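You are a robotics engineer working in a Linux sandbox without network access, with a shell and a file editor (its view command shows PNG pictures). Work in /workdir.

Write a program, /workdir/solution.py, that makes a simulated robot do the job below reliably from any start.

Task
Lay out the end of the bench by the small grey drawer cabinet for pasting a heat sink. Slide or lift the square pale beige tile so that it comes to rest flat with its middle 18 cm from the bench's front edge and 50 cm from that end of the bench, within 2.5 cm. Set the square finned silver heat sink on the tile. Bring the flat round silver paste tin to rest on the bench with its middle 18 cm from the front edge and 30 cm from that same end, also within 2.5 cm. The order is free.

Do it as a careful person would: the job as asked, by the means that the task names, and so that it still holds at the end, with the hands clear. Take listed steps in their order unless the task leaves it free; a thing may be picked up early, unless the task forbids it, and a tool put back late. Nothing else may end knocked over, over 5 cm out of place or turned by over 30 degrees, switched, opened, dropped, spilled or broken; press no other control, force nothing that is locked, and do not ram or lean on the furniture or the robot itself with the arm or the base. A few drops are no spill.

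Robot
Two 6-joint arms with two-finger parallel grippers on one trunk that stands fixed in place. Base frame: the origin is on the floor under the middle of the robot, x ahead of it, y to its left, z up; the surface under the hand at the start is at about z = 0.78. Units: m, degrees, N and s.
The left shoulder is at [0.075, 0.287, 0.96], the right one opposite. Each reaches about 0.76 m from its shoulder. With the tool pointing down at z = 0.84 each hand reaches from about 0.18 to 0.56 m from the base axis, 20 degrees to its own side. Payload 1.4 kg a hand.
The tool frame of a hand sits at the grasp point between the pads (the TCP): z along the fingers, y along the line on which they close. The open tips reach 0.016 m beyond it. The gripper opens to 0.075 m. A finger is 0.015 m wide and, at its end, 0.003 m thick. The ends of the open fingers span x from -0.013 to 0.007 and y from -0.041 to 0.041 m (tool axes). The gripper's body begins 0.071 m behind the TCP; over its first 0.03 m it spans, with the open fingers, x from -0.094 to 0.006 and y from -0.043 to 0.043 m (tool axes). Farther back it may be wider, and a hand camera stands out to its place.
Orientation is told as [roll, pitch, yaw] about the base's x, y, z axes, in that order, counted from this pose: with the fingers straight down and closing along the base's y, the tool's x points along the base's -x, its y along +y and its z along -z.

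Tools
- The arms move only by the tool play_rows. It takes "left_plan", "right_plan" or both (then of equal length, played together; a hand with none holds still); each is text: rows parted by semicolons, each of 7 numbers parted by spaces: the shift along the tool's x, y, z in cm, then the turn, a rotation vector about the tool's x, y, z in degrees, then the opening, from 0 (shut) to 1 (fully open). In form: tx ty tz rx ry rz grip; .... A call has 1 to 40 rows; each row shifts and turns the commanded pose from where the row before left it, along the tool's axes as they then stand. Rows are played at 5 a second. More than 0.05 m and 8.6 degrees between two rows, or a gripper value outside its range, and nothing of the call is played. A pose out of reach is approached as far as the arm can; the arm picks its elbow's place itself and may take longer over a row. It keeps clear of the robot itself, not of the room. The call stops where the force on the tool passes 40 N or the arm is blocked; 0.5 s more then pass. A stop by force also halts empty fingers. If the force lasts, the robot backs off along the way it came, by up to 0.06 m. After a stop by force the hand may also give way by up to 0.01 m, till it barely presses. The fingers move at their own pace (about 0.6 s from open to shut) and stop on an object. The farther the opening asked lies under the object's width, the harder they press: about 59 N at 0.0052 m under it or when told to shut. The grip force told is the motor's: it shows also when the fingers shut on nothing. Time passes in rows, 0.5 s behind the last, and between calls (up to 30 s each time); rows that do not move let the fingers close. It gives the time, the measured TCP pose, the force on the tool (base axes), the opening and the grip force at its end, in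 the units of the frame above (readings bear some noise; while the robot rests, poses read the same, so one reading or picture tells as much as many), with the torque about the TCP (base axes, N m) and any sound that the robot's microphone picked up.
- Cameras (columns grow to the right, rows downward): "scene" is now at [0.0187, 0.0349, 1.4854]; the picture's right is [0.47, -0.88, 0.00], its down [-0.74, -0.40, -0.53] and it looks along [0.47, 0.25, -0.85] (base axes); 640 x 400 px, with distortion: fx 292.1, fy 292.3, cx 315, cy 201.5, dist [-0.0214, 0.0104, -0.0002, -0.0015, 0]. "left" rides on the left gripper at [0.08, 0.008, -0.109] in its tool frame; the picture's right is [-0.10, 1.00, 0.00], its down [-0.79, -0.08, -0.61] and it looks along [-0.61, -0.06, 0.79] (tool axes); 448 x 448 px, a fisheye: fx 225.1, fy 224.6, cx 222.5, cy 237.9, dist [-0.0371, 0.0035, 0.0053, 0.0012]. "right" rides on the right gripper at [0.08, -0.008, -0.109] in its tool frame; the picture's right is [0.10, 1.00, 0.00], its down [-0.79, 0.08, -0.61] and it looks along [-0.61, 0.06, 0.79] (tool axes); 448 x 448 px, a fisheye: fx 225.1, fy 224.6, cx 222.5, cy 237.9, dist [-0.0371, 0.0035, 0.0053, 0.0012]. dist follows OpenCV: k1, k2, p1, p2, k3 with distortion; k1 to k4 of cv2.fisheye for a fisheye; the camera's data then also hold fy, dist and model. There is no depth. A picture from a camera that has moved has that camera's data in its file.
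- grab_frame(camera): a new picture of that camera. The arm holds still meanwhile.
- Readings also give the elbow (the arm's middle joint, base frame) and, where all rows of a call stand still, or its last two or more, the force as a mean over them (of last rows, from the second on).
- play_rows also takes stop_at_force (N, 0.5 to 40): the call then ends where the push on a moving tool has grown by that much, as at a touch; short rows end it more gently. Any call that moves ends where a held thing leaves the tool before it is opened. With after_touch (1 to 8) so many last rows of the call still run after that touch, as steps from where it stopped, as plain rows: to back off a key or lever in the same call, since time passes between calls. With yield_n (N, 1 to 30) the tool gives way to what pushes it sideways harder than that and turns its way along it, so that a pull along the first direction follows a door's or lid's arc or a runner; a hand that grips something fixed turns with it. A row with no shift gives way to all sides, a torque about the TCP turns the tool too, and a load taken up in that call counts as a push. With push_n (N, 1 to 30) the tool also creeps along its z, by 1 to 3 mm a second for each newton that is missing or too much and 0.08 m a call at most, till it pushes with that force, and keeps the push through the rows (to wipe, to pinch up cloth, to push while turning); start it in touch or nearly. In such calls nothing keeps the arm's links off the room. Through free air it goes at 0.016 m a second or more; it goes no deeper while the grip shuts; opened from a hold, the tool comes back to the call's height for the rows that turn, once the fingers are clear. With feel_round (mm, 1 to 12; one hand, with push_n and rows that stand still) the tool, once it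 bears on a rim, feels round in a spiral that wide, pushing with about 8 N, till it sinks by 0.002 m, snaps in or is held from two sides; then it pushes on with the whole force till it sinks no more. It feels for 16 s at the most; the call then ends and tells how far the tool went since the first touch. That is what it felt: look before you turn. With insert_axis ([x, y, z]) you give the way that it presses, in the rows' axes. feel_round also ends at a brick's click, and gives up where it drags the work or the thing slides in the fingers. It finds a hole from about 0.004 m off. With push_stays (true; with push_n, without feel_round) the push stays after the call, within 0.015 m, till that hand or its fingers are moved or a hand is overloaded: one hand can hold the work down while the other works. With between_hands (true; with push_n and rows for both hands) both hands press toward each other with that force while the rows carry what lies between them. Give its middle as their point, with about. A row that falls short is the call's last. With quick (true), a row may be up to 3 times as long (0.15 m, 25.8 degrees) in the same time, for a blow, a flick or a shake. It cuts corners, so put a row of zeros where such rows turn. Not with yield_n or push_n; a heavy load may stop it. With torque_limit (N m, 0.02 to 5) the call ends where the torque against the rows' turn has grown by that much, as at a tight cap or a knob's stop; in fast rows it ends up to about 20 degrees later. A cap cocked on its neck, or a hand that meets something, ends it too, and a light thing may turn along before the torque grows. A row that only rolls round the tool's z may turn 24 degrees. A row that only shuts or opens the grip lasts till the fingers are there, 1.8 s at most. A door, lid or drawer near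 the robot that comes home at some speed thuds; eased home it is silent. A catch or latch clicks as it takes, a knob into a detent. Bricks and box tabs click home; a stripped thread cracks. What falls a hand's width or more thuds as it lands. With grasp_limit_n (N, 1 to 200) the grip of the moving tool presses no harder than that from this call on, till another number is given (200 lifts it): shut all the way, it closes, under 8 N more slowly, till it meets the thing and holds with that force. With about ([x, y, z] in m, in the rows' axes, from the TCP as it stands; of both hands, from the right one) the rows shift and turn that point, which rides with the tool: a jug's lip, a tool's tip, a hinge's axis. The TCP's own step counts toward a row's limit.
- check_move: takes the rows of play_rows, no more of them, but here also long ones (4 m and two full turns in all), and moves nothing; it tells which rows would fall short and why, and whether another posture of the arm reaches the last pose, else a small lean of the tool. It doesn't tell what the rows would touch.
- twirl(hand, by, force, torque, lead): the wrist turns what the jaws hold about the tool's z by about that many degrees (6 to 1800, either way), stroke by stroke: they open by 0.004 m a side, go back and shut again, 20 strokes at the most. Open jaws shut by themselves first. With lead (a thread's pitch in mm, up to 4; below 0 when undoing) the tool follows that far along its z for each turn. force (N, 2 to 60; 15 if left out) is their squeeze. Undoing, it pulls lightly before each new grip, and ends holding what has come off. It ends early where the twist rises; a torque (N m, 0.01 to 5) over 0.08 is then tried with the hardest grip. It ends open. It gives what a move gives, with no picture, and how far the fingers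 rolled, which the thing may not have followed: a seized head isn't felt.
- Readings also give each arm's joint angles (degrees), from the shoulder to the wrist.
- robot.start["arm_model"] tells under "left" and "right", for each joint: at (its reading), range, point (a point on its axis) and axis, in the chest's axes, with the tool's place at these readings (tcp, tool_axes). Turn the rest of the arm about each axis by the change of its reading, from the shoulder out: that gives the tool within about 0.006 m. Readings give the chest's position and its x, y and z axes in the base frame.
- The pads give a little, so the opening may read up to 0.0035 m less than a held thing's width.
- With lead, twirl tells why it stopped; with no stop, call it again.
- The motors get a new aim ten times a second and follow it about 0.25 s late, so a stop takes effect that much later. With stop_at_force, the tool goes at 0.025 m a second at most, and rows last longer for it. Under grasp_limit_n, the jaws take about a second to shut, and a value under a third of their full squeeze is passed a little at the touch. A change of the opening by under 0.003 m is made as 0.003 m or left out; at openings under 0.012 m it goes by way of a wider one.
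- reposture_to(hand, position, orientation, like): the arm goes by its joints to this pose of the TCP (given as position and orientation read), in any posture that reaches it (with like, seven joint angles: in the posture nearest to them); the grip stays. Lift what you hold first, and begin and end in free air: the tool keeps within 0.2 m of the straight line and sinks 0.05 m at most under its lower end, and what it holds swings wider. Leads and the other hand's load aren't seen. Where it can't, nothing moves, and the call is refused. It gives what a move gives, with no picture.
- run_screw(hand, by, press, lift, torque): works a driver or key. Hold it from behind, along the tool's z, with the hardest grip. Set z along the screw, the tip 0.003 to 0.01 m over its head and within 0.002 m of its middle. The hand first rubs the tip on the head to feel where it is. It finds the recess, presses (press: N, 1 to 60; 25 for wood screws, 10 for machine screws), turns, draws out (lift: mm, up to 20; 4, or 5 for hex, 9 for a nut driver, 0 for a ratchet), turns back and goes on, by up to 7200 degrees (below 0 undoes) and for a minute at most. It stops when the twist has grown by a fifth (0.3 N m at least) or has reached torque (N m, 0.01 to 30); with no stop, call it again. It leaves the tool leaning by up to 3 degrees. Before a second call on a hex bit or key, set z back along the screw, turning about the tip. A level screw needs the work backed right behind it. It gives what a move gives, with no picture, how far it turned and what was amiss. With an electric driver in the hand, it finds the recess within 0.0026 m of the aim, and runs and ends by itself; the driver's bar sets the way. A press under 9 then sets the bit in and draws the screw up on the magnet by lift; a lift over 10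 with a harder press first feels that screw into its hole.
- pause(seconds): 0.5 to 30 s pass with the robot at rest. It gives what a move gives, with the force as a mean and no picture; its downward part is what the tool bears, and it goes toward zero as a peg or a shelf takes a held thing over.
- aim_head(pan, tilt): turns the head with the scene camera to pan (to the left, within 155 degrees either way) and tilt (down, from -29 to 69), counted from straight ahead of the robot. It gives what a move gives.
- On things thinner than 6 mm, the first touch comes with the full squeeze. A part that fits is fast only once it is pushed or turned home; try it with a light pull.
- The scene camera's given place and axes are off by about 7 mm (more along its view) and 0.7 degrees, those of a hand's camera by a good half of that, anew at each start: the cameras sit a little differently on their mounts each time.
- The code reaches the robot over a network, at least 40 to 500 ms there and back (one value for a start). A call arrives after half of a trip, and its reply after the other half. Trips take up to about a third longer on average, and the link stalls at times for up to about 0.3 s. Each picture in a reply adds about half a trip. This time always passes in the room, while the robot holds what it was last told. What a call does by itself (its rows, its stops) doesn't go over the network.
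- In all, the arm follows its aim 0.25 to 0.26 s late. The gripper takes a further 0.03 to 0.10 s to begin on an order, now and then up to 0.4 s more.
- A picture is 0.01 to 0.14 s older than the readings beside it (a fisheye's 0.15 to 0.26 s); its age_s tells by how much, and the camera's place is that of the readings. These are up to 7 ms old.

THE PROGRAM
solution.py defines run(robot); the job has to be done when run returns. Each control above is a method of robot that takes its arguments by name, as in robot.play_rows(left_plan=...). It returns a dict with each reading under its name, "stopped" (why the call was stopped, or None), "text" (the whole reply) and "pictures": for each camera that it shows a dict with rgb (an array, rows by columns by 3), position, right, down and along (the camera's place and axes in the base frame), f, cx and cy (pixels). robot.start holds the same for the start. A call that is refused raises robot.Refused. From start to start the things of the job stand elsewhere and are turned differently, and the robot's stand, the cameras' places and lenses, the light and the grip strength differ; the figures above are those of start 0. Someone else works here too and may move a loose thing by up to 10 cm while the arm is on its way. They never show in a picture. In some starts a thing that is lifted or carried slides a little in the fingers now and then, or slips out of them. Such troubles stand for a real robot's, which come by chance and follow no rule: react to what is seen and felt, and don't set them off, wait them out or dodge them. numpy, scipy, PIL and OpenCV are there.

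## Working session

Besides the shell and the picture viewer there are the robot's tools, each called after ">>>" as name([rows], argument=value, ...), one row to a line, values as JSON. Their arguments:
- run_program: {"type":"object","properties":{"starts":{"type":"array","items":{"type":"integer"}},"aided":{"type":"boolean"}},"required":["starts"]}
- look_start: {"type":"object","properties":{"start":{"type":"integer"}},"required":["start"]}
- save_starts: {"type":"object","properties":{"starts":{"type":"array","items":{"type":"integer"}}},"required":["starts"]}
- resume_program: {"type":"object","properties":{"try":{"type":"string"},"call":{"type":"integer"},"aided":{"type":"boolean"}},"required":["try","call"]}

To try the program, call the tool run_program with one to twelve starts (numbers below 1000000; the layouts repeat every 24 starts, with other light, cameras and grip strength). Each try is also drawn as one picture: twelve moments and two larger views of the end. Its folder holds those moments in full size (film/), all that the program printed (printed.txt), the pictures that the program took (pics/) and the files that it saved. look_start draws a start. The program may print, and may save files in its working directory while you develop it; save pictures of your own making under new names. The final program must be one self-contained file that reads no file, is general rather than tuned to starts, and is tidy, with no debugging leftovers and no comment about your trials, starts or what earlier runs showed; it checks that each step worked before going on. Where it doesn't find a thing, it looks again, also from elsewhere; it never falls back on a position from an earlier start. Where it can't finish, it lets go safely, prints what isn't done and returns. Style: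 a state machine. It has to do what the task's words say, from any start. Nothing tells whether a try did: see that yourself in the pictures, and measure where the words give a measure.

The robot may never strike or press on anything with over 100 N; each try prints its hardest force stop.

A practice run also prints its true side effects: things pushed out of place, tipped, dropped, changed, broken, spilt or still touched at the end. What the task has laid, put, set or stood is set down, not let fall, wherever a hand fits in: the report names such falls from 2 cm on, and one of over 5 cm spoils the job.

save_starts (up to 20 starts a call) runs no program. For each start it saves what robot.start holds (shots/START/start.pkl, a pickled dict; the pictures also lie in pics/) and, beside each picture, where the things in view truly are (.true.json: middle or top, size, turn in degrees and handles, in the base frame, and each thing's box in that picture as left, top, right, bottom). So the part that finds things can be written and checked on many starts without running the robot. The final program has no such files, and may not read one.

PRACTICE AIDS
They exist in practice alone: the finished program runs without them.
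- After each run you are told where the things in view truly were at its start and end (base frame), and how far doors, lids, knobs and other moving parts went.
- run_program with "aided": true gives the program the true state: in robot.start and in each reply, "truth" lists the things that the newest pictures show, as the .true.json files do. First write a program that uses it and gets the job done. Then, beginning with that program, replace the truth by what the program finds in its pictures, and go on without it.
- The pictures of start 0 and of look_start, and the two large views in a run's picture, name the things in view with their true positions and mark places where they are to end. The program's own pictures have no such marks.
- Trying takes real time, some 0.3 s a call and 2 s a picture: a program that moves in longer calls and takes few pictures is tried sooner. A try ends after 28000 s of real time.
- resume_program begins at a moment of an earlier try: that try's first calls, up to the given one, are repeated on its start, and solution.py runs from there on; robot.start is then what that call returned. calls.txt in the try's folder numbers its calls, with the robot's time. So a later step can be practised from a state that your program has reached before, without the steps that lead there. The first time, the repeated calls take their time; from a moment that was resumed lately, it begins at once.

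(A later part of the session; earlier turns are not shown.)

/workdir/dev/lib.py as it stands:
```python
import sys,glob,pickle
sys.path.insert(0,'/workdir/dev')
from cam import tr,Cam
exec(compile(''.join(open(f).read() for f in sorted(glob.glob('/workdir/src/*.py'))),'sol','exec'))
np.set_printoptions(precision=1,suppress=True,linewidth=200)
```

```bash
cd /workdir; cat src/60_plan.py
```

```text
# ---------------------------------------------------------------- planning

FINGERTIP = np.array([0.006, 0.0, 0.016])
PAD = np.array([-0.003, 0.0, 0.007])
GRIP_HEIGHT = 0.005
PUSH_HEIGHT = 0.002
CARRY_HEIGHT = 0.013
OVER_TILE = 0.02
GRIP_TILTS = (10, 20, 30, 35, 40, 44, 48)
MIN_CLEARANCE = 0.006
MIN_SPARE = 0.02
IN_EASY_REACH = (0.42, 0.0)


def gripper_balls(opening):
    """The gripper as balls (x, y, z, radius) in the tool's frame: the fingers, and all that is behind them."""
    fingers = []
    for z in (0.016, 0.006, -0.004, -0.016, -0.03, -0.048, -0.064):
        outer = np.interp(z, *FINGER_OUTER_EDGE[::-1, [2, 1]].T) - (FULL_OPENING - opening) / 2
        far = np.interp(z, [-0.064, -0.03, 0.0, 0.016], [-0.056, -0.038, -0.02, -0.006])
        fingers += [(x, side * y, z, 0.0) for side in (1, -1)
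                    for x, y in ((0.006, outer), (0.006, opening / 2), ((far + 0.006) / 2, outer), (far, opening / 2))]
    carriage = np.linspace(-1, 1, 9) * (opening / 2 + 0.02)
    body = [(x, y, -0.076, 0.01) for x in (-0.084, -0.004) for y in carriage]
    body += [(x, y, -0.076, 0.01) for x in (-0.064, -0.044, -0.024) for y in carriage[[0, -1]]]
    body += [(x, y, -0.091, 0.01) for x in (-0.084, -0.004) for y in (-0.033, -0.011, 0.011, 0.033)]
    body += [(-0.044, 0, -0.125, 0.035), (-0.044, 0, -0.166, 0.04), (0.088, 0, -0.119, 0.02), (0.045, 0, -0.115, 0.01)]
    return np.array(fingers), np.array(body)


def wrist_balls(link, poses):
    """The wrist's two motors as balls (x, y, z, radius) at each pose; one stands out away from the shoulder."""
    centre = tool_points(poses, link.wrist)
    side = np.cross(UP, centre - link.base)
    out = np.cross([pose.axes[:, 2] for pose in poses], side)
    side, out = side / length(side)[:, None], out / length(out)[:, None]
    balls = np.array([(0.055, 0, 0, 0.034), (0, 0, -0.074, 0.055),
                      *[(0.089, *0.019 * heading(angle), 0.014) for angle in np.arange(6) * np.pi / 3]])
    return centre[:, None] + balls[:, :3] @ np.stack([out, side, np.cross(out, side)], axis=1), balls[:, 3]


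def tool_points(poses, points):
    return np.array([pose.apply(points) for pose in poses])


def clearance(world, arm, poses, opening, handled=()):
    """The hand's least distance from anything at each pose; the fingers may touch the handled things."""
    fingers, body = gripper_balls(opening)
    gaps = world.gap(tool_points(poses, fingers[:, :3]), handled).min(axis=1)
    for points, radii in ((tool_points(poses, body[:, :3]), body[:, 3]), wrist_balls(arm.link, poses)):
        gaps = np.minimum(gaps, (np.minimum(world.gap(points), points[..., 2] - BENCH_Z) - radii).min(axis=1))
    return gaps


def tip_pose(xy, z, axes, opening=0.0):
    """The pose with the middle between the fingertips over xy and the lower tip at height z."""
    droop = abs(axes[2, 1]) * (opening / 2 + 0.003)
    return Pose(at_height(xy, z + droop) - axes @ FINGERTIP, axes)


def between(start, end, step, angle_step=0.1):
    """Poses along the straight line from start (left out) to end."""
    spin = rotvec(end.axes @ start.axes.T)
    count = int(np.ceil(max(length(end.position - start.position) / step, length(spin) / angle_step, 1)))
    return [Pose(start.position + share * (end.position - start.position), turn(share * spin) @ start.axes)
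            for share in np.arange(1, count + 1) / count]


def forward(pose):
    """The level direction in which the hand camera looks."""
    return heading(bearing(pose.axes[:, 1]) - np.pi / 2)


def approach_to(world, arm, contact, thing, opening):
    """Where to look from afar and where to hover before the fingers go down to contact; None if there is no room."""
    rise = thing.top + 0.012 - contact.apply(FINGERTIP)[2]
    hover = contact.shifted(UP * max(rise, 0.02))
    options = []
    for back, aside, up in itertools.product((0.05, 0.08), (0.0, 0.04, -0.04), (0.035, 0.055)):
        shift = at_height(-back * forward(contact) + aside * contact.axes[:2, 1], up)
        far = hover.shifted(shift)
        way = between(hover, far, 0.015)
        gaps = clearance(world, arm, way, opening)
        if min(arm.spare(far), arm.spare(hover)) > MIN_SPARE / 2 and gaps.min() > MIN_CLEARANCE:
            options.append((min(gaps[-1], 0.045) - 0.05 * length(shift), far))
    return (max(options, key=lambda option: option[0])[1], hover) if options else None


@dataclass
class Push:
    hand: str
    thing: Thing
    goal: np.ndarray
    opening: float
    contact: Pose
    far: Pose = None
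    hover: Pose = None


@dataclass
class Carry:
    hand: str
    thing: Thing
    goal: Thing
    contact: Pose
    far: Pose
    hover: Pose
    route: list
    opening: float = FULL_OPENING


def push_start(thing, way, axes, opening):
    """The pose with both fingertips just behind the thing, straddling the line along which it is to go."""
    ends = np.array([[x, side * (opening / 2 + 0.001), z] for side in (1, -1)
                     for x, z in ((0.006, 0.016), (-0.012, 0.016), (0.006, 0.016 - thing.shape.height))])
    pose = tip_pose(thing.xy, BENCH_Z + PUSH_HEIGHT, axes, opening)
    backs = np.arange(0.0, 0.12, 0.001)
    gaps = thing.gap(pose.apply(ends)[None, :, :2] - backs[:, None, None] * way).min(axis=1)
    return pose.shifted(at_height(-way * backs[np.flatnonzero(gaps < 0.007)[-1] + 1], 0.0))


def push_length(world, arm, push, way, most):
    """How far this push can go, and the least clearance and spare reach on the way."""
    thing, others = push.thing, world.without(push.thing.shape)
    steps = np.linspace(0, most, int(most / 0.015) + 2)
    poses = [push.contact.shifted(at_height(way * step, 0.0)) for step in steps]
    spare = np.array([arm.spare(pose.shifted(at_height(way * 0.012, 0.0))) for pose in poses])
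    gaps = clearance(others, arm, poses, push.opening)
    gaps[0] = min(gaps[0], clearance(world, arm, poses[:1], push.opening, [thing.shape])[0])
    outline = np.vstack([thing.outline(24)[0], thing.corners()])
    room = others.gap(at_height(outline + steps[:, None, None] * way, BENCH_Z)).min(axis=1)
    edge_room = np.minimum(*world.bench.measure(thing.xy + steps[:, None] * way))
    free = ((spare > MIN_SPARE) & (gaps > MIN_CLEARANCE) & (room > min(0.01, room[0] - 0.001))
            & (edge_room > min(thing.shape.width / 2, edge_room[0] - 0.001)))
    count = len(free) if free.all() else int(np.argmin(free))
    return (steps[count - 1], gaps[:count].min(), spare[:count].min()) if count else (0.0, 0.0, 0.0)


def pushes(world, arms, thing, course, distance):
    """The two-finger pushes along a course that are at most this long, each with its worth.

    Pulling shows the thing best, but slanted fingers ride up in a pull; upright ones hide what they push ahead.
    """
    way, low = heading(course), thing.shape == TILE
    opening = FULL_OPENING if low else 0.5 * thing.shape.width
    leans = (0,) if low else (0, 8, -8, 16, -16)
    for hand, pulls, tilt, lean in itertools.product(HANDS, (True, False), (0, 8, 16, 24, 32, 40), leans):
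        axes = tool_axes(course + np.pi * pulls, np.radians(tilt), np.radians(lean))
        push = Push(hand, thing, thing.xy, opening, push_start(thing, way, axes, opening))
        if arms[hand].spare(push.contact) > MIN_SPARE and (pulls or tilt >= 24):
            travel, gap, spare = push_length(world, arms[hand], push, way, distance)
            worth = np.interp(tilt, (0, 8, 32, 40), (0.16, 0.2, 0.05, -0.3)) if pulls else 0.005 * (24 - tilt)
            worth += 15 * min(gap, 0.02) + 6 * min(spare, 0.045) - 0.008 * abs(lean)
            yield worth - 0.15 * arms[hand].distrust(push.contact), replace(push, goal=thing.xy + way * travel)


def straightened(world, arm, push, tip, axes):
    """The axes for a pull with the fingertips at tip: more upright if there is room, so that the fingers don't ride up."""
    upright = turn(0.1 * axes[:, 1]) @ axes
    if push.thing.shape != TILE or axes[:2, 2] @ forward(push.contact) < 0.25:
        return axes
    pose = tip_pose(tip, BENCH_Z + PUSH_HEIGHT, upright)
    roomy = arm.spare(pose) > 1.5 * MIN_SPARE and clearance(world, arm, [pose], push.opening, [TILE])[0] > 0.03
    return upright if roomy else axes


def best_push(world, arms, options):
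    """Of these pushes, each with its worth, the best that there is room to approach."""
    for _, push in sorted(options, key=lambda option: -option[0]):
        arm, end = arms[push.hand], push.contact.shifted(at_height(push.goal - push.thing.xy, 0.0))
        approach = approach_to(world, arm, push.contact, push.thing, push.opening)
        if approach and arm.can_follow([*approach, push.contact, end]):
            return replace(push, far=approach[0], hover=approach[1])
    return None


def plan_push(world, arms, thing, goal, least_gain):
    """The best straight push that takes a thing at least this share of the way to goal."""
    distance, options = length(goal - thing.xy), []
    for veer in np.radians([0, 20, -20, 40, -40, 60, -60]):
        for worth, push in pushes(world, arms, thing, bearing(goal - thing.xy) + veer, distance * np.cos(veer)):
            gain = 1 - length(goal - push.goal) / distance
            if gain > least_gain:
                options.append((gain + worth, push))
    return best_push(world, arms, options)


def grasp_choices(thing):
    """Lists of (yaw, skew, short, aside, lean): first the plain grasps, then those for tight places.

    The fingers may stand skew to a square thing, stop short of its middle, come down aside of it, or lean.
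    """
    if thing.shape.is_round:
        yaws = np.radians(np.arange(-120, 121, 10))
        return (itertools.product(yaws, [0], [0], [0], [0]),
                itertools.product(yaws, [0], (0.003, 0.009), (0.006, -0.006), np.radians([0, 8, -8])))
    yaws, skews, shorts = thing.yaw + np.arange(4) * np.pi / 2, np.radians([0, 6, -6, 12, -12]), (0.0, 0.009, 0.018)
    return (itertools.product(yaws, skews, shorts, [0], [0]),
            itertools.product(yaws, skews[:3], shorts, (0.003, -0.003), [0]))


def grasps(world, arm, thing):
    """Ways to take hold of a thing, best first: each with its worth, and the thing as the jaws will leave it."""
    handled = [thing.shape] + [TILE] * (thing.foot > BENCH_Z)
    found, most_room = [], 0.0
    for choices in grasp_choices(thing):
        for (yaw, skew, short, aside, lean), tilt in itertools.product(choices, GRIP_TILTS):
            gripped = replace(thing, xy=thing.xy + aside * heading(yaw + np.pi / 2), yaw=thing.yaw + skew)
            axes = tool_axes(yaw + skew, np.radians(tilt), lean)
            tip = gripped.xy - short * heading(yaw) + (axes @ (FINGERTIP - PAD))[:2]
            pose = tip_pose(tip, thing.foot + GRIP_HEIGHT, axes, FULL_OPENING)
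            spare = arm.spare(pose)
            if spare < MIN_SPARE:
                continue
            gap = clearance(world, arm, [pose, pose.shifted(UP * 0.02)], FULL_OPENING, handled).min()
            if gap > MIN_CLEARANCE:
                most_room = max(most_room, gap)
                awkwardness = 1.2 * (abs(skew) + abs(lean)) + 12 * short + 20 * abs(aside) + (tilt / 80) ** 3
                awkwardness += 0.15 * arm.distrust(pose)
                found.append((50 * min(gap, 0.02) + 8 * min(spare, 0.06) - awkwardness, pose, gripped))
        if most_room > 0.012:
            break
    return sorted(found, key=lambda grasp: -grasp[0])


def carried(grasp, thing, goal):
    """The tool's pose when the thing, held as in grasp, stands at goal."""
    pose = grasp.spun(goal.yaw - thing.yaw, at_height(thing.xy, 0.0))
    return pose.shifted(at_height(goal.xy - thing.xy, goal.foot - thing.foot))


def route_clearance(world, arm, grasp, thing, stations):
    """The least clearance of the gripper and of the thing in it, carried through the stations."""
    poses = [carried(grasp, thing, station) for station in stations]
    poses = [pose for a, b in zip(poses, poses[1:]) for pose in between(a, b, 0.015, 0.2)]
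    load = grasp.local(np.vstack([at_height(thing.outline(16)[0], thing.foot), thing.block()]))
    others = world.without(thing.shape)
    gaps = np.minimum(clearance(others, arm, poses, thing.shape.width), others.gap(tool_points(poses, load)).min(axis=1))
    from_start = length(np.array([pose.position for pose in poses]) - poses[0].position)
    return (gaps + np.maximum(0.02 - from_start, 0.0)).min(), poses


def plan_route(world, arm, grasp, thing, goal):
    """Stations from over the thing to over its goal: low, round the other things rather than over them."""
    way = (goal.xy - thing.xy) / max(length(goal.xy - thing.xy), 1e-6)
    detours = sorted(itertools.product((0.5, 0.25, 0.75, 0.0), np.arange(-5, 6) * 0.03), key=lambda d: abs(d[1]))
    cramped = world.cabinet_gap(thing.block() + UP * CARRY_HEIGHT).min() < 0.012
    for extra in (0.0, 0.008, 0.02):
        first = replace(thing, xy=thing.xy - 0.03 * cramped * forward(grasp), foot=thing.foot + CARRY_HEIGHT + extra)
        last = replace(goal, foot=goal.foot + max(CARRY_HEIGHT + extra, OVER_TILE * (goal.foot > BENCH_Z)))
        for share, aside in detours:
            xy = thing.xy + share * (goal.xy - thing.xy) + aside * np.array([-way[1], way[0]])
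            via = replace(first, xy=xy, yaw=thing.yaw + share * (goal.yaw - thing.yaw))
            stations = [first, via, last]
            if goal.foot > BENCH_Z and length(goal.xy - xy) > 0.14:
                stations.insert(2, replace(last, xy=goal.xy + 0.13 * (xy - goal.xy) / length(goal.xy - xy)))
            elif goal.foot > BENCH_Z:
                stations = [replace(station, foot=last.foot) for station in stations]
            if min(world.bench.measure(xy)) < min(0.06, *world.bench.measure(thing.xy)) - 0.001:
                continue
            gap, poses = route_clearance(world, arm, grasp, thing, stations)
            if gap > 0.011 and min(arm.spare(pose) for pose in poses) > MIN_SPARE:
                return stations
    return None


def landings(world, arm, grasp, thing, xy, foot):
    """The turns in which a held thing can be set down at xy, best first, each with its worth."""
    found = []
    for spin in np.radians(np.arange(-120, 121, 6)):
        goal = replace(thing, xy=xy, foot=foot, yaw=thing.yaw + spin)
        pose = carried(grasp, thing, goal)
        spare = min(arm.spare(pose), arm.spare(pose.shifted(UP * 0.04)))
        if spare > MIN_SPARE + 0.01:
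            gap = clearance(world.moved(goal), arm, [pose], FULL_OPENING,
                            [thing.shape] + [TILE] * (foot > BENCH_Z))[0]
            askew = abs(wrap(goal.yaw - world.things[TILE].yaw, np.pi / 2)) if foot > BENCH_Z else 0.0
            if gap > MIN_CLEARANCE:
                found.append((20 * min(gap, 0.02) + 8 * min(spare, 0.06) - 0.05 * abs(spin) - 0.3 * askew, goal))
    return sorted(found, key=lambda landing: -landing[0])


def plan_carry(world, arms, shape, xy, foot=BENCH_Z):
    """The best way to pick a thing up and set it down at xy with one hand."""
    thing = world.things[shape]
    options = []
    for hand in HANDS:
        tilts = set()
        for worth, grasp, gripped in grasps(world, arms[hand], thing):
            tilt = round(grasp.axes[2, 2], 2)
            if tilt not in tilts:
                tilts.add(tilt)
                options += [(worth + extra, hand, grasp, gripped, goal)
                            for extra, goal in landings(world, arms[hand], grasp, gripped, xy, foot)[:6:3]]
    for _, hand, grasp, gripped, goal in sorted(options, key=lambda option: -option[0])[:12]:
        approach = approach_to(world, arms[hand], grasp, thing, FULL_OPENING)
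        route = approach and plan_route(world, arms[hand], grasp, gripped, goal)
        if route and arms[hand].can_follow([*approach, grasp, *(carried(grasp, gripped, at) for at in [*route, goal])]):
            return Carry(hand, thing, goal, grasp, *approach, route)
    return None


def carries_aside(world, arms, shape, keep_clear=()):
    """Ways to carry a thing to a free spot where it is easy to take again, away from the points in keep_clear."""
    if not any(grasps(world, arm, world.things[shape]) for arm in arms.values()):
        return
    grid = world.bench.place(*np.meshgrid(np.arange(0.08, 0.25, 0.03), np.arange(0.08, 0.72, 0.03))).reshape(-1, 2)
    room = world.gap(at_height(grid, BENCH_Z), [shape])
    for xy in keep_clear:
        room = np.minimum(room, length(grid - xy) - TILE.radius)
    spots = grid[(room > shape.radius + 0.035) & (length(grid - world.things[shape].xy) > 0.05)]
    for spot in spots[np.argsort(length(spots - IN_EASY_REACH))][:16:2]:
        carry = plan_carry(world, arms, shape, spot)
        if carry:
            yield carry


def plan_delivery(world, arms, shape, xy, foot):
    """Carry a thing to xy; where no one hand reaches both places, carry it to where the other can take over."""
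    if world.without(shape, *[TILE] * (foot > BENCH_Z)).gap(at_height(xy, BENCH_Z)) < shape.radius + 0.005:
        return None
    relays = (carry for carry in carries_aside(world, arms, shape)
              if plan_carry(world.moved(carry.goal), arms, shape, xy, foot))
    return plan_carry(world, arms, shape, xy, foot) or next(relays, None)


def goal_of(world, shape):
    """Where a thing belongs: its middle and the height of what it is to rest on."""
    if shape == SINK:
        return world.things[TILE].xy, world.things[TILE].top
    return world.bench.place(*GOALS[shape]), BENCH_Z


def plan_direct(world, arms, shape):
    """A step that takes a thing all or most of the way to where it belongs."""
    xy, foot = goal_of(world, shape)
    if shape != TILE:
        return plan_delivery(world, arms, shape, xy, foot)
    return None if world.riders(TILE) else plan_push(world, arms, world.things[TILE], xy, 0.7)


def plan_nudge(world, arms, shape):
    """A short push in any direction to a place from which there is a direct step; the more room there, the better."""
    thing, options = world.things[shape], []
    for course, distance in itertools.product(np.radians(np.arange(0, 360, 15)), (0.04, 0.07)):
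        there = replace(thing, xy=thing.xy + distance * heading(course))
        room = world.gap(at_height(there.xy, BENCH_Z), [shape]) - shape.radius
        full = [(worth + 15 * min(room, 0.04) - 3 * distance, push) for worth, push in
                pushes(world, arms, thing, course, distance) if length(push.goal - there.xy) < 0.001]
        if full and plan_direct(world.moved(there), arms, shape):
            options += full
    return best_push(world, arms, options)


def plan_prelude(world, arms, shape):
    """A push that isn't a dead end, for a thing that no one step takes to where it belongs."""
    thing, goal = world.things[shape], goal_of(world, shape)[0]
    if thing.foot > BENCH_Z or world.riders(shape):
        return None
    if shape == TILE and (push := plan_push(world, arms, thing, goal, 0.15)):
        there = replace(thing, xy=push.goal)
        if plan_push(world.moved(there), arms, there, goal, 0.3):
            return push
    return plan_nudge(world, arms, shape)


def plans(world, arms, misplaced):
    """Steps that bring the job on, the most useful first; None stands for one that can't be done."""
    lane = list(np.linspace(world.things[TILE].xy, goal_of(world, TILE)[0], 9)) if TILE in misplaced else []
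    tin_goal = goal_of(world, TIN)[0]
    waits = {TILE: False, SINK: TILE in misplaced or TILE not in world.things,
             TIN: any(length(tin_goal - xy) < TILE.radius + TIN.radius + 0.02 for xy in lane)}
    ready = [shape for shape in misplaced if not waits[shape]]
    for plan in (plan_direct, plan_prelude):
        for shape in ready:
            yield plan(world, arms, shape)
        for shape, blocker in itertools.product(ready, (SINK, TIN)):
            if blocker != shape and blocker in world.things and plan(world.without(blocker), arms, shape):
                for carry in carries_aside(world, arms, blocker, lane + [tin_goal] * (shape == TIN)):
                    yield carry if plan(world.moved(carry.goal), arms, shape) else None
```

```bash
cd /workdir; cat src/70_arm.py src/80_job.py
```

```text
# ---------------------------------------------------------------- moving an arm

JOINT_PLAY = np.radians([0.2, 0.55, 0.42, 0.32, 0.27, 0.25])
MOST_SAG = np.radians([1.5, 2.0, 2.5, 5.0, 5.0, 2.0])
PARKING = {"left": (0.22, 0.38, 1.02), "right": (0.22, -0.40, 1.02)}
BRISK, SLOW = 0.025, 0.007
ROWS_PER_CALL = 40


class Trouble(Exception):
    """A step didn't go as it should."""


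class Arm:
    """An arm with its gripper and camera. Poses are those on the head camera's map.

    shift and twist take the motors' readings to the map; they are learnt from the hand camera, and twist
    swings round with the arm.
    lead and sag take the wanted joint angles to a command that makes up for friction and load.
    """

    def __init__(self, robot, hand):
        self.robot, self.hand = robot, hand
        self.link = Linkage(robot.start, hand)
        self.eye = Eye()
        self.shift, self.twist = np.zeros(3), np.zeros(3)
        self.lead, self.sag = np.zeros(6), np.zeros(6)
        self.note(robot.start)
        self.command = self.read
        self.grip = min(self.opening / FULL_OPENING, 1.0)
        self.parked = False
        self.failures = []
        self.eye.view(robot.start["pictures"][hand], self.read, self.opening)

    def note(self, reply):
        self.read = read_pose(reply, self.hand)
        self.opening = reply[f"{self.hand}_opening"]

    def swing(self, pose):
        return turn(UP * bearing(pose.apply(self.link.wrist) - self.link.base))

    def on_map(self, read):
        return Pose(read.position + self.shift, turn(self.swing(read) @ self.twist) @ read.axes)

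    def as_read(self, pose):
        read = Pose(pose.position - self.shift, pose.axes)
        for _ in range(2):
            read = Pose(read.position, turn(-self.swing(read) @ self.twist) @ pose.axes)
        return read

    @property
    def pose(self):
        return self.on_map(self.read)

    def correct(self, pose):
        """Take this as the pose in which the tool truly is."""
        self.shift = pose.position - self.read.position
        self.twist = self.swing(self.read).T @ rotvec(pose.axes @ self.read.axes.T)

    def joints_for(self, pose):
        return self.link.angles(self.as_read(pose))

    def spare(self, pose):
        return self.link.spare(self.as_read(pose))

    def look(self):
        picture = self.robot.grab_frame(camera=self.hand)["pictures"][self.hand]
        return self.eye.view(picture, self.read, self.opening)

    def plan_for(self, commands):
        """The argument of play_rows or check_move that commands these poses, a row each."""
        rows = [[*100 * a.local(b.position), *np.degrees(rotvec(a.axes.T @ b.axes)), self.grip]
                for a, b in zip([self.command, *commands], commands)]
        return {f"{self.hand}_plan": "; ".join(" ".join(f"{value:.4f}" for value in row) for row in rows)}

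    def can_follow(self, poses):
        """Ask the robot whether the parked arm could go through these poses, with a margin toward its own body."""
        nearer = [pose.shifted(at_height(-0.01 * heading(bearing(pose.position)), -0.004)) for pose in poses]
        path = self.way_home(None, nearer[0])[::-4] + [self.joints_for(pose) for pose in nearer]
        try:
            reply = self.robot.check_move(**self.plan_for([self.link.pose(angles) for angles in path]))
        except self.robot.Refused:
            return False
        return "fall short" not in reply["text"]

    def distrust(self, contact):
        """How often a step has failed that began about here."""
        return sum(length(old.position - contact.position) < 0.02 and length(rotvec(old.axes @ contact.axes.T)) < 0.2
                   for old in self.failures)

    def play(self, commands, **options):
        """Command these poses, a row each."""
        for first in range(0, len(commands), ROWS_PER_CALL):
            batch = commands[first:first + ROWS_PER_CALL]
            try:
                reply = self.robot.play_rows(**self.plan_for(batch), **options)
            except self.robot.Refused as refusal:
                raise Trouble(f"the move was refused: {refusal}") from refusal
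            self.note(reply)
            self.command, self.parked = batch[-1], False
            if reply["stopped"] or "out of reach" in reply["text"]:
                self.command, self.lead, self.sag = self.read, np.zeros(6), np.zeros(6)
                raise Trouble(reply["stopped"] or "the arm fell short")

    def follow(self, path, learn=True):
        """Take the joints through these sets of angles; with learn, what they fall short by is made up next time."""
        joints, commands = self.link.angles(self.read), [self.command]
        for goal in path:
            self.lead = np.clip(self.lead + 6 * (goal - joints), -JOINT_PLAY, JOINT_PLAY)
            commands += between(commands[-1], self.link.pose(goal + self.lead - self.sag), 0.045, 0.14)
            joints = goal
        self.play(commands[1:] + commands[-1:])
        if learn:
            self.sag = np.clip(self.sag + 0.7 * (self.link.angles(self.read) - joints), -MOST_SAG, MOST_SAG)

    def move(self, *poses, step=SLOW, learn=True):
        """Move the tool through these poses in straight lines."""
        stations = [self.pose, *poses]
        way = [pose for a, b in zip(stations, stations[1:]) for pose in between(a, b, step, 4 * step)]
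        self.follow([self.joints_for(pose) for pose in way], learn)

    def miss(self, pose):
        return length(self.pose.position - pose.position)

    def reach(self, pose, tolerance=0.0025, step=SLOW):
        """Move to a pose in free air and make good what is missing."""
        for _ in range(3):
            self.move(pose, step=step)
            if self.miss(pose) < tolerance:
                break

    def relax(self):
        """Stop leaning on whatever the tool touches."""
        self.lead, self.sag = np.zeros(6), np.zeros(6)
        self.play(between(self.command, self.read, 0.01, 0.05))

    def set_opening(self, opening, **options):
        self.grip = opening / FULL_OPENING
        self.play([self.command] * 4, **options)

    def way_home(self, world, low):
        """Joint angles from a pose over the bench to the parking place, by the way with the most room."""
        home = self.link.angles(Pose(np.array(PARKING[self.hand]), TOOL_DOWN))
        back = self.link.base[:2] - low.position[:2]
        options = []
        for rise, retreat in itertools.product((0.0, 0.04, 0.08), (0.0, 0.06, 0.12)):
            via = low.shifted(at_height(retreat * back / length(back), rise))
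            if (rise or retreat) and (world is None or self.spare(via) < MIN_SPARE):
                continue
            path = [self.joints_for(pose) for pose in [low, *between(low, via, BRISK)]]
            path += list(np.linspace(path[-1], home, int(np.abs(home - path[-1]).max() / 0.07) + 2)[1:])
            if world is None:
                return path
            poses = [self.on_map(self.link.pose(angles)) for angles in path]
            gaps = clearance(world, self, poses, FULL_OPENING)
            gaps = np.minimum(gaps, tool_points(poses, FINGERTIP)[:, 2] - BENCH_Z)
            wanted = np.minimum(gaps[0] + 0.3 * length(tool_points(poses, np.zeros(3)) - low.position), 0.07)
            options.append((min((gaps - wanted).min(), 0.0) - 0.02 * (rise + retreat), path))
        return max(options, key=lambda option: option[0])[1]

    def park(self, world):
        if not self.parked:
            self.follow(self.way_home(world, self.pose)[1:])
            if self.opening < FULL_OPENING - 0.002:
                self.set_opening(FULL_OPENING)
            self.parked = True

    def come_to(self, world, pose):
        """Go from the parking place to a pose over the bench."""
        self.follow(self.way_home(world, pose)[::-1])


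# ---------------------------------------------------------------- the job

AIMED_AT = {TILE: 0.008, SINK: 0.012, TIN: 0.008}
GOOD_ENOUGH = {TILE: 0.014, SINK: 0.018, TIN: 0.016}
HEAD_POSES = ((5, 60), (25, 62), (-12, 55), (8, 46), (5, 68))
LOOKOUTS = (("left", 0.10, 0.12), ("left", 0.10, 0.32), ("right", 0.10, 0.45), ("right", 0.10, 0.65))
GRIP_FORCE = 30
MOST_STEPS = 30
MOST_TROUBLES = 20


class State(Enum):
    SURVEY = "survey"
    SEARCH = "search"
    CHOOSE = "choose"
    APPROACH = "approach"
    PUSH = "push"
    GRASP = "grasp"
    CARRY = "carry"
    SET_DOWN = "set_down"
    WITHDRAW = "withdraw"
    WRAP_UP = "wrap_up"
    FINISHED = "finished"


def level_fix(fitted, pose, thing):
    """Read a fit against a thing as news of the thing's place; of the tool it only tells height and tilt."""
    twist = rotvec(fitted.axes @ pose.axes.T)[2]
    shift = (pose.position - fitted.position) * [1, 1, 0]
    middle = Pose(at_height(thing.xy, 0.0), np.eye(3)).spun(-twist, fitted.position).shifted(shift)
    return (fitted.spun(-twist, fitted.position).shifted(shift),
            replace(thing, xy=middle.position[:2], yaw=thing.yaw - twist))


class Job:
    """The state machine. Each state is a method that gives the next state, or raises Trouble."""

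    def __init__(self, robot):
        self.robot = robot
        self.arms = {hand: Arm(robot, hand) for hand in HANDS}
        self.arm = self.arms["left"]
        self.scene = None
        self.world = None
        self.step = None
        self.held = None
        self.doubts = []
        self.steps = 0
        self.touch_ups = dict.fromkeys(SHAPES, 0)
        self.setbacks = dict.fromkeys(SHAPES, 0)

    def run(self):
        state, troubles = State.SURVEY, 0
        while state != State.FINISHED:
            try:
                state = getattr(self, state.value)()
            except Trouble as trouble:
                print(f"Trouble in {state.value}: {trouble}")
                troubles += 1
                if state in (State.APPROACH, State.PUSH, State.GRASP):
                    self.arm.failures.append(self.step.contact)
                    self.setbacks[self.step.thing.shape] += 1
                state = State.WITHDRAW if troubles < MOST_TROUBLES else State.WRAP_UP

    # ---- finding out how things stand

    def park(self):
        for self.arm in self.arms.values():
            self.arm.park(self.world)

    def survey(self):
        """Map the bench with the head camera, from other angles too if something is missing."""
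        self.park()
        best = None
        for pan, tilt in HEAD_POSES:
            self.robot.aim_head(pan=pan, tilt=tilt)
            view = View(self.robot.grab_frame(camera="scene")["pictures"]["scene"])
            world = map_bench(view)
            if world and (best is None or len(world.things) > len(best.things)):
                self.scene, best = view, world
                if len(best.things) == len(SHAPES):
                    break
        self.world = best
        if best is None:
            return State.WRAP_UP
        return State.CHOOSE if len(best.things) == len(SHAPES) else State.SEARCH

    def search(self):
        """Look from above with the hand cameras for what the head camera doesn't show."""
        bench, things = self.world.bench, self.world.things
        for hand, from_front, from_end in LOOKOUTS:
            self.arm = arm = self.arms[hand]
            lookout = tip_pose(bench.place(from_front, from_end), BENCH_Z + 0.13, TOOL_DOWN)
            if arm.spare(lookout) < MIN_SPARE or clearance(self.world, arm, [lookout], FULL_OPENING)[0] < 0.03:
                continue
            arm.come_to(self.world, lookout)
            view = arm.look()
            for shape, thing in things.items():
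                pose, borne_out = sight(view, arm.pose, thing, self.world.marks([shape]), 0.05)
                if borne_out:
                    arm.correct(pose)
                    break
            things = {**find_things(mounted(view, arm.pose), bench), **things}
            arm.park(self.world)
            if len(things) == len(SHAPES):
                break
        self.world = World(bench, things, Clutter(self.scene, bench, things))
        return State.CHOOSE

    def miss(self, shape):
        """How far a thing is from where it belongs; infinite if that isn't known."""
        if self.world is None or not {shape, TILE if shape == SINK else shape} <= self.world.things.keys():
            return np.inf
        return length(self.world.things[shape].xy - goal_of(self.world, shape)[0])

    def allowance(self, shape):
        """How far off a thing may stay: little at first, more after each touch-up or once it bears a load."""
        if self.world.riders(shape):
            return GOOD_ENOUGH[shape]
        return min(AIMED_AT[shape] + 0.003 * self.touch_ups[shape], GOOD_ENOUGH[shape])

    def choose(self):
        misplaced = [shape for shape in SHAPES if shape in self.world.things and self.miss(shape) > self.allowance(shape)]
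        misplaced.sort(key=lambda shape: self.setbacks[shape] // 4)
        if not misplaced or self.steps >= MOST_STEPS:
            return State.WRAP_UP
        self.steps += 1
        near = [shape for shape in misplaced if self.miss(shape) < GOOD_ENOUGH[shape]]
        self.step = next(filter(None, plans(self.world, self.arms, misplaced)), None)
        for shape in near:
            self.touch_ups[shape] += self.step is None or self.step.thing.shape == shape
        if self.step is None:
            return State.CHOOSE if near else State.WRAP_UP
        self.arm = self.arms[self.step.hand]
        return State.APPROACH

    def is_new_doubt(self, thing):
        """Note that a thing seems to have been moved; False if the head camera has found it unmoved after such a doubt."""
        if any(old.shape == thing.shape and length(old.xy - thing.xy) < 0.005 for old in self.doubts):
            return False
        self.doubts.append(thing)
        return True

    # ---- getting to a thing

    def look_at(self, thing):
        """A picture of the hand camera, without what rests on the thing."""
        riders = [self.arm.pose.local(rider.block()) for rider in self.world.riders(thing.shape)]
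        return self.arm.look().without(*riders, margin=6)

    def approach(self):
        """Bring the fingers down beside the thing, correcting the arm's pose by its camera on the way.

        A thing on the bright tile stands out badly, so the tile is sighted in its stead.
        """
        arm, step = self.arm, self.step
        thing = step.thing if step.thing.foot == BENCH_Z else self.world.things[TILE]
        arm.come_to(self.world, step.far)
        pose, borne_out = sight(self.look_at(thing), arm.pose, thing, self.world.marks([thing.shape]), 0.05)
        if pose is None:
            raise Trouble(f"the {thing.shape.name} isn't where it was")
        if not borne_out and self.is_new_doubt(thing):
            raise Trouble(f"the {thing.shape.name} seems to have been moved")
        arm.correct(pose)
        if min(arm.spare(step.hover), arm.spare(step.contact)) < 0.6 * MIN_SPARE:
            raise Trouble("this way is out of reach")
        arm.grip = step.opening / FULL_OPENING
        arm.reach(step.hover, 0.003, step=0.012)
        for _ in range(3):
            pose = sight_again(self.look_at(thing), arm.pose, thing)
            if pose is not None:
                arm.correct(pose)
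            elif self.is_new_doubt(thing):
                raise Trouble(f"the {thing.shape.name} seems to have been moved")
            if arm.miss(step.hover) < 0.004:
                break
            arm.reach(step.hover)
        arm.move(step.contact)
        if arm.miss(step.contact) > 0.007:
            raise Trouble("the fingers met something on the way down")
        return State.PUSH if isinstance(step, Push) else State.GRASP

    # ---- sliding

    def track(self, thing, window):
        """Where the thing is now, by the hand camera."""
        arm = self.arm
        fitted = sight_thing(arm.look(), arm.pose, thing, window)
        if fitted is None:
            raise Trouble(f"lost sight of the {thing.shape.name}")
        pose, thing = level_fix(fitted, arm.pose, thing)
        arm.correct(pose)
        self.world = self.world.moved(thing)
        return thing

    def reseat(self, contact):
        """Lift fingers that have ridden up on the thing, and put them behind it again."""
        arm, sag_in_push = self.arm, self.arm.sag
        if arm.spare(contact.shifted(UP * 0.01)) < 0.5 * MIN_SPARE:
            raise Trouble("the fingers have ridden up")
        arm.relax()
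        arm.move(arm.pose.shifted(UP * 0.005), contact.shifted(UP * 0.01))
        arm.move(contact)
        arm.sag = sag_in_push

    def push(self):
        """Push in short strides, steering by where the thing is seen after each."""
        arm, step = self.arm, self.step
        thing = self.track(step.thing, 0.02)
        way = (step.goal - step.thing.xy) / length(step.goal - step.thing.xy)
        aside = np.array([-way[1], way[0]])
        axes, stuck = step.contact.axes, 0.0
        while (left := (step.goal - thing.xy) @ way) > 0.003:
            stride = min(left, 0.025)
            steer = np.clip((step.goal - thing.xy) @ aside / max(left - 0.02, stride), -0.3, 0.3)
            start = arm.pose.apply(FINGERTIP)[:2]
            end = start + stride * (way + steer * aside)
            if left > 0.05:
                axes = straightened(self.world, arm, step, end, axes)
            arm.move(tip_pose(end, BENCH_Z + PUSH_HEIGHT, axes, step.opening))
            moved = self.track(replace(thing, xy=thing.xy + arm.pose.apply(FINGERTIP)[:2] - start), 0.025)
            stuck = stuck + stride if (moved.xy - thing.xy) @ way < 0.2 * stride else 0
            thing = moved
            if stuck > 0.04:
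                raise Trouble(f"the {thing.shape.name} doesn't follow the fingers")
            if arm.pose.apply(FINGERTIP)[2] > thing.top - 0.0015 and (step.goal - thing.xy) @ way > 0.003:
                self.reseat(push_start(thing, way, axes, step.opening))
        arm.relax()
        arm.move(arm.pose.shifted(at_height(-0.008 * way, 0.002)))
        return State.WITHDRAW

    # ---- lifting

    def holds(self, shape):
        return abs(self.arm.opening - shape.width + 0.001) < 0.004

    def grasp(self):
        arm, step = self.arm, self.step
        arm.set_opening(0.0, grasp_limit_n=GRIP_FORCE)
        arm.play([arm.command] * 3)
        if not self.holds(step.thing.shape):
            raise Trouble(f"the fingers didn't close on the {step.thing.shape.name}")
        across = arm.pose.axes[:2, 1]
        middle = step.thing.xy + across * ((arm.pose.position[:2] - step.thing.xy) @ across)
        self.held = arm.pose, replace(step.thing, xy=middle, yaw=step.route[0].yaw)
        return State.CARRY

    def bear_to(self, station):
        self.arm.reach(carried(*self.held, station), 0.004, step=0.012)
        if not self.holds(station.shape):
            raise Trouble(f"the {station.shape.name} has slipped")

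    def line_up(self, station):
        """Check the hold and correct the loaded hand by the tile, from afar in height only; False if it isn't seen."""
        arm, tile, (grasp, thing) = self.arm, self.world.things[TILE], self.held
        view = arm.look()
        if thing.foot == BENCH_Z and has_slid(view, grasp, thing):
            raise Trouble(f"the {thing.shape.name} has slid in the fingers")
        pose = sight_thing(view.without(grasp.local(thing.block()), margin=6), arm.pose, tile, 0.04)
        if pose is None:
            return False
        arm.correct(pose if tile.gap(station.xy) < 0 else level_fix(pose, arm.pose, tile)[0])
        self.bear_to(station)
        return True

    def carry(self):
        """Carry the thing low over the bench; if it is to go on the tile and the tile has gone, take it back."""
        step, lined_up = self.step, True
        for station in step.route:
            self.bear_to(station)
            if step.goal.foot > BENCH_Z and length(station.xy - step.goal.xy) < 0.14:
                lined_up = self.line_up(station)
        if not lined_up and self.is_new_doubt(self.world.things[TILE]):
            print("The tile seems to have been moved")
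            step.route, step.goal = step.route[::-1], self.held[1]
            return State.CARRY
        return State.SET_DOWN

    def lower(self, pose):
        """Take the held thing down to pose, and on till it is borne."""
        arm = self.arm
        for depth in np.arange(0.004, 0.05, 0.005):
            arm.move(pose.shifted(-UP * depth), step=0.004, learn=False)
            if arm.pose.position[2] > pose.position[2] - depth + 0.004:
                break

    def set_down(self):
        self.lower(carried(*self.held, self.step.goal))
        self.held = None
        self.world = self.world.moved(self.step.goal)
        return State.WITHDRAW

    # ---- letting go

    def withdraw(self):
        """Set down what is still held, let go, and lift the fingers clear."""
        arm, held, self.held = self.arm, self.held, None
        if held and self.holds(held[1].shape):
            self.lower(arm.pose)
        arm.relax()
        if arm.grip == 0:
            arm.set_opening(FULL_OPENING)
        rise = BENCH_Z + 0.05 - arm.pose.apply(FINGERTIP)[2]
        if rise > 0:
            arm.move(arm.pose.shifted(UP * rise))
        return State.SURVEY

    def wrap_up(self):
        try:
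            if not self.arm.parked:
                self.withdraw()
            self.park()
        except Trouble as trouble:
            print(f"Not done: the hands aren't parked ({trouble})")
        for shape in SHAPES:
            if self.miss(shape) == np.inf:
                print(f"Not done: the {shape.name} or its place wasn't found")
            elif self.miss(shape) > GOOD_ENOUGH[shape]:
                print(f"Not done: the {shape.name} is {100 * self.miss(shape):.1f} cm from its place")
        return State.FINISHED


def run(robot):
    Job(robot).run()
```

```bash
cd /workdir; cat dev/debug.py dev/show.sh dev/brief.sh dev/ov.py dev/t20.py; dev/show.sh 021_start46 85 125
```

```text
# ======== development only
import pickle, traceback, time as _time
_N={'tile':'ceramic tile','sink':'spare heat sink','tin':'thermal paste tin'}
_LOG=[]; _VERB=VERBOSE
def _f(v,k=1e3): return '['+' '.join('%.1f'%(x*k) for x in v)+']'
def _ang(p):
    e=Rotation.from_matrix(p.axes@TOOL_DOWN).as_euler('yxz',degrees=True); return 'yaw %.0f tilt %.0f lean %.0f'%(e[2],-e[0],e[1])
_OUT=[]
def _p(*a): _OUT.append(' '.join(str(x) for x in a))
_print=print
def print(*a): _p('##',*a); _print(*a)
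class _Proxy:
    def __init__(s,r): s._r=r; s.start=r.start; s.Refused=r.Refused; s.job=None; s.n=0; s.t=0
    def __getattr__(s,name):
        fn=getattr(s._r,name)
        def call(**kw):
            res=fn(**kw); s.n+=1
            if name=='grab_frame':
                j=s.job; cam=kw['camera']; rec=dict(n=s.n,cam=cam,pic=res['pictures'][cam],truth=res.get('truth'))
                if cam in HANDS:
                    a=j.arms[cam]; rec.update(read=(a.read.position,a.read.axes),pose=(a.pose.position,a.pose.axes),opening=a.opening,seat=(a.eye.seat,a.eye.certainty))
                    if j.held: rec['held']=((j.held[0].position,j.held[0].axes),(j.held[1].shape.name,j.held[1].xy,j.held[1].yaw,j.held[1].foot))
                    if j.world: rec['bench']=(j.world.bench.corner,j.world.bench.inward,j.world.bench.along,j.world.bench.cabinet); rec['things']={t.shape.name:(t.xy,t.yaw,t.foot) for t in j.world.things.values()}
                _LOG.append(rec)
                T={t['name']:t for t in res.get('truth') or []}
                _p('   pic',len(_LOG)-1,cam,'call',s.n,' '.join('%s %s y%.0f t%.0f'%(k,_f(T[n]['centre']),T[n]['yaw'],T[n]['tilt']) for k,n in _N.items() if n in T))
            elif name=='check_move': _p('   check',res['text'][-200:].replace('\n',' '))
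            elif 'out of reach' in res.get('text',''): _p('   SHORT',[l for l in res['text'].splitlines() if 'out of reach' in l])
            elif res.get('stopped'): _p('   STOPPED',res['text'].splitlines()[-2:])
            if 'time' in res: s.t=res['time']; s.last=res
            return res
        return call
def _wrap(cls,name,after=None,before=None):
    fn=getattr(cls,name)
    def w(self,*a,**k):
        b=before(self,*a,**k) if before else None
        r=fn(self,*a,**k)
        if after: after(self,r,b,*a,**k)
        return r
    setattr(cls,name,w)
def _mv(self,r,b,*poses,**k):
    g=poses[-1]; _p('  move',self.hand,'t %.1f'%self.robot.t,'to',_f(g.position),'err',_f(self.pose.position-g.position),_f(rotvec(self.pose.axes@g.axes.T),57.3),'tipz %.1f'%((self.pose.apply(FINGERTIP)[2]-BENCH_Z)*1e3),'sag',_f(self.sag,57.3),'op %.1f'%(self.opening*1e3),'sp %.0f'%(self.link.spare(self.read)*1e3),'F',self.robot.last[self.hand+'_wrist_force'])
_wrap(Arm,'move',_mv)
_wrap(Arm,'correct',lambda s,r,b,p:_p('  correct by',_f(p.position-b.position),_f(rotvec(p.axes@b.axes.T),57.3),'shift',_f(s.shift),_f(s.twist,57.3),'tipz %.1f'%((s.pose.apply(FINGERTIP)[2]-BENCH_Z)*1e3)),lambda s,p:s.pose)
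def _ch(self,r,b):
    j=self.step; w=self.world
    if w: _p('  world',_f(w.bench.corner),'ang %.1f'%np.degrees(bearing(w.bench.inward)),_f(w.bench.cabinet),' '.join('%s %s uw%s y%.0f f%.0f m%.2f'%(t.shape.name,_f(t.xy),_f(w.bench.measure(t.xy)),np.degrees(t.yaw),(t.foot-BENCH_Z)*1e3,t.match) for t in w.things.values()))
    if r==State.APPROACH:
        g=j.goal if isinstance(j,Push) else j.goal.xy
        _p('  plan',type(j).__name__,j.thing.shape.name,j.hand,_ang(j.contact),'->',_f(g),_f(w.bench.measure(g)))
_wrap(Job,'choose',_ch)
for _s in State:
    if hasattr(Job,_s.value): _wrap(Job,_s.value,None,lambda self,_s=_s:_p(_s.value.upper(),'t',getattr(self.robot,'t',0),'call',self.robot.n))
def run(robot):
    for h in HANDS:
        if h not in robot.start['pictures']: robot.start['pictures'][h]=robot.grab_frame(camera=h)['pictures'][h]
    p=_Proxy(robot); job=Job(p); p.job=job
    try: job.run()
    except Exception: _p(traceback.format_exc()); _print(traceback.format_exc()[-600:])
    finally:
        try:
            T={}
            for r in _LOG:
                for t in r['truth'] or []: T[t['name']]=t
            if T:
                b=T['repair bench']['centre']; c={k:np.array(T[n]['centre']) for k,n in _N.items()}; uw=lambda p:np.array([p[0]-b[0]+.644,b[1]+1.37-p[1]])
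                _print('RESULT tile %.0f tin %.0f sink %.0f z%.0f steps %d'%(length(uw(c['tile'])-[.18,.5])*1e3,length(uw(c['tin'])-[.18,.3])*1e3,length((c['sink']-c['tile'])[:2])*1e3,c['sink'][2]*1e3,job.steps))
        except Exception as e: _print('no result',e)
        open('debug.txt','w').write('\n'.join(_OUT)+'\n')
        st={k:v for k,v in robot.start.items()}
        pickle.dump((st,_LOG),open('log.pkl','wb'))
#!/bin/sh
# usage: show.sh run from to
sed -n "$2,$3p" /workdir/runs/$1/debug.txt | sed -E 's/ sag \[[^]]*\]//; s/ F \[.*//; s/  move (left|right) t/ mv/; s/\.0 /  /g; s/\.0\]/]/g; s/  +/ /g' | cut -c1-${4:-170}
#!/bin/sh
# plans, worlds and troubles of a run
grep -n "plan\|world\|##\|STOPPED\|SHORT\|fall short" /workdir/runs/$1/debug.txt | sed -E 's/world \[[^]]*\] ang [-0-9.]+ //; s/(tile|sink|tin) \[[^]]*\] uw/\1 /g; s/\.[0-9]([] ])/\1/g; s/ m1.00//g; s/ f0//g; s/heat |paste //g; s/  +/ /g' | cut -c1-190
from lib import *
SH={s.name:s for s in (TILE,SINK,TIN)}
def load(run): return pickle.load(open(f'/workdir/runs/{run}/log.pkl','rb'))
def rec_view(r):
    e=Eye(); e.seat,e.certainty=r['seat']; return e.view(r['pic'],Pose(*r['read']),r['opening'])
def rec_things(r): return {SH[n]:Thing(SH[n],*v) for n,v in r['things'].items()}
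def rec_world(r): return World(Bench(*r['bench']),rec_things(r),None)
def draw(v,pose,marks,opening,k=2,crop=None):
    im=cv2.resize(v.rgb.astype(np.uint8)[...,::-1],None,fx=k,fy=k,interpolation=cv2.INTER_CUBIC)
    m=mounted(v,pose)
    for pts,*_ in marks:
        for p in m.project(pts): cv2.circle(im,tuple(np.clip(np.round((p+.5)*k-.5),-9999,9999).astype(int).tolist()),1,(0,0,255),-1)
    for p in v.project(finger_edges(opening)[0]): cv2.circle(im,tuple(np.round((p+.5)*k-.5).astype(int).tolist()),1,(0,255,0),-1)
    return im if crop is None else im[int(crop[1]*k):int(crop[3]*k),int(crop[0]*k):int(crop[2]*k)]
def grid(ims,cols):
    while len(ims)%cols: ims.append(ims[0]*0)
    cv2.imwrite('/workdir/v/a.png',np.vstack([np.hstack(ims[i:i+cols]) for i in range(0,len(ims),cols)]))
if __name__=='__main__':
    ims=[]
    for a in sys.argv[1:]:
        if '_' in a: st,log=load(a); continue
        r=log[int(a)]; v=rec_view(r); w=rec_world(r)
        ims.append(draw(v,Pose(*r['pose']),[thing_edges(t) for t in w.things.values()]+bench_edges(w.bench),r['opening'],k=1.25,crop=(0,30,448,370)))
    grid(ims,min(3,len(ims)))
from ov import *
import glob
ims=[]
for run in sys.argv[1:]:
    st,log=load(run)
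    for i,r in enumerate(log):
        if 'held' not in r or r['cam']=='scene': continue
        v=rec_view(r); (gp,ga),(n,xy,yaw,foot)=r['held']; g=Pose(gp,ga); t=Thing(SH[n],xy,yaw,foot)
        k=2.5; crop=(110,120,340,280)
        rgb=(255*(v.rgb/255)**0.6).astype(np.uint8)
        im=cv2.resize(rgb[...,::-1],None,fx=k,fy=k,interpolation=cv2.INTER_CUBIC)
        for z in (t.foot,t.top):
            for p in v.project(g.local(at_height(np.vstack([t.outline(32)[0],t.corners()]),z))): cv2.circle(im,tuple(np.round((p+.5)*k-.5).astype(int).tolist()),1,(0,0,255) if z==t.top else (0,255,0),-1)
        im=im[int(crop[1]*k):int(crop[3]*k),int(crop[0]*k):int(crop[2]*k)].copy()
        cv2.putText(im,f'{run} {i} tilt {np.degrees(np.arccos(-ga[2,2])):.0f}',(4,16),0,0.55,(0,255,255),1)
        ims.append(im)
grid(ims[:12],3)
WITHDRAW t 94.7 call 60
 mv 98 to [429.3 -97.6 846.7] err [-0.4 -2 -2.7] [-0.2 0.2 -0.1] tipz 47.3 op 75 sp 56
SURVEY t 98 call 62
 pic 22 scene call 65 tile [468 -138 784] y-147 t0 sink [531 291 791] y116 t0 tin [492 183 789] y116 t0
CHOOSE t 103.8 call 65
 check every row is in reach
 world [285.9 345.8] ang 0 [312 164] heat sink [525.2 278] uw[239.2 68] y26 f0 m1.00 paste tin [488.2 171.2] uw[202.2 174.8] y0 f0 m1.00 tile [464.2 -148.7] uw[177.9 494.
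 plan Carry heat sink left yaw 26 tilt 44 lean 0 -> [464.2 -148.7] [177.9 494.6]
APPROACH t 103.8 call 66
 pic 23 left call 68 tile [468 -138 784] y-147 t0 sink [531 291 791] y116 t0 tin [492 183 789] y116 t0
 correct by [-7.4 -10 1.5] [2.5 0.7 -2.2] shift [-7.4 -10 1.5] [2.2 1.3 -2.2] tipz 68.7
 mv 114.1 to [518.9 274.9 830.7] err [-0.1 0.6 0.2] [-0.2 -0 -0.1] tipz 35.2 op 75 sp 124
 pic 24 left call 70 tile [468 -138 784] y-147 t0 sink [531 291 791] y116 t0 tin [492 183 789] y116 t0
 correct by [-1.3 -3.7 -0.2] [-0 0 0.1] shift [-8.7 -13.7 1.2] [2.2 1.3 -2.1] tipz 35.0
 mv 116.6 to [518.9 274.9 800.7] err [0.5 0.2 0.4] [-0 -0.1 0] tipz 5.4 op 75 sp 121
GRASP t 116.6 call 71
CARRY t 120.3 call 73
 mv 121.6 to [519.6 275.3 813.9] err [-3.2 -0.2 -6.1] [0 1 -0.1] tipz 12.1 op 59.7 sp 122
 mv 122.7 to [519.6 275.3 813.9] err [-0.7 0.8 -1.1] [0.2 0.3 0.2] tipz 17.2 op 59.7 sp 122
 mv 126.9 to [355.2 192 813.9] err [-0.9 -0.1 0.9] [-0.2 0 -0.2] tipz 19.2 op 59.7 sp 44
 mv 132.4 to [423.4 -18.9 828.9] err [-0.3 0.9 -1.2] [0 0 0.4] tipz 32.1 op 59.5 sp 123
 pic 25 left call 78 tile [468 -138 784] y-147 t0 sink [439 -7 809] y33 t2 tin [492 183 789] y116 t0
 mv 136.4 to [460.9 -143.3 828.9] err [-0.4 1 -0.6] [0.2 -0.1 0.2] tipz 32.7 op 59.5 sp 77
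 pic 26 left call 80 tile [468 -138 784] y-147 t0 sink [477 -131 808] y33 t2 tin [492 183 789] y116 t0
 correct by [13.2 36.5 8.7] [0 0 -1.6] shift [4.5 22.7 9.9] [2.3 1.3 -3.7] tipz 41.3
 mv 138.9 to [460.9 -143.3 828.9] err [0.3 -0.8 1.4] [-0.1 -0.3 -0.3] tipz 34.7 op 59.5 sp 60
SET_DOWN t 138.9 call 81
 mv 141.3 to [460.9 -143.3 804.9] err [7.5 -8.6 24.5] [-2.7 -1.6 0.1] tipz 34.1 op 59.5 sp 61
WITHDRAW t 141.3 call 82
 mv 145.9 to [469.3 -151.5 845.3] err [-0.2 1.4 -6.7] [0.5 0.3 0] tipz 43.3 op 74.5 sp 58
SURVEY t 145.9 call 85
 pic 27 scene call 88 tile [468 -138 784] y-147 t0 sink [471 -177 799] y34 t0 tin [492 183 789] y116 t0
CHOOSE t 153.9 call 88
 check every row is in reach
 world [285.9 345.8] ang 0 [312 164] heat sink [466.7 -187.4] uw[180.5 533.3] y34 f8 m0.66 paste tin [488.2 171.2] uw[202.2 174.8] y0 f0 m1.00 tile [464.1 -148.6] uw[177.
 plan Carry heat sink right yaw 34 tilt 10 lean 0 -> [464.1 -148.6] [177.9 494.5]
APPROACH t 153.9 call 89
 pic 28 right call 91 tile [468 -138 784] y-147 t0 sink [471 -177 799] y34 t0 tin [492 183 789] y116 t0
## Trouble in approach: the tile isn't where it was
WITHDRAW t 159.8 call 91
SURVEY t 161.6 call 92
```

```bash
cd /workdir/dev; python3 ov.py 021_start46 25 26 28; cat lib.py | head -30
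```

```text
import sys,glob,pickle
sys.path.insert(0,'/workdir/dev')
from cam import tr,Cam
exec(compile(''.join(open(f).read() for f in sorted(glob.glob('/workdir/src/*.py'))),'sol','exec'))
np.set_printoptions(precision=1,suppress=True,linewidth=200)
```

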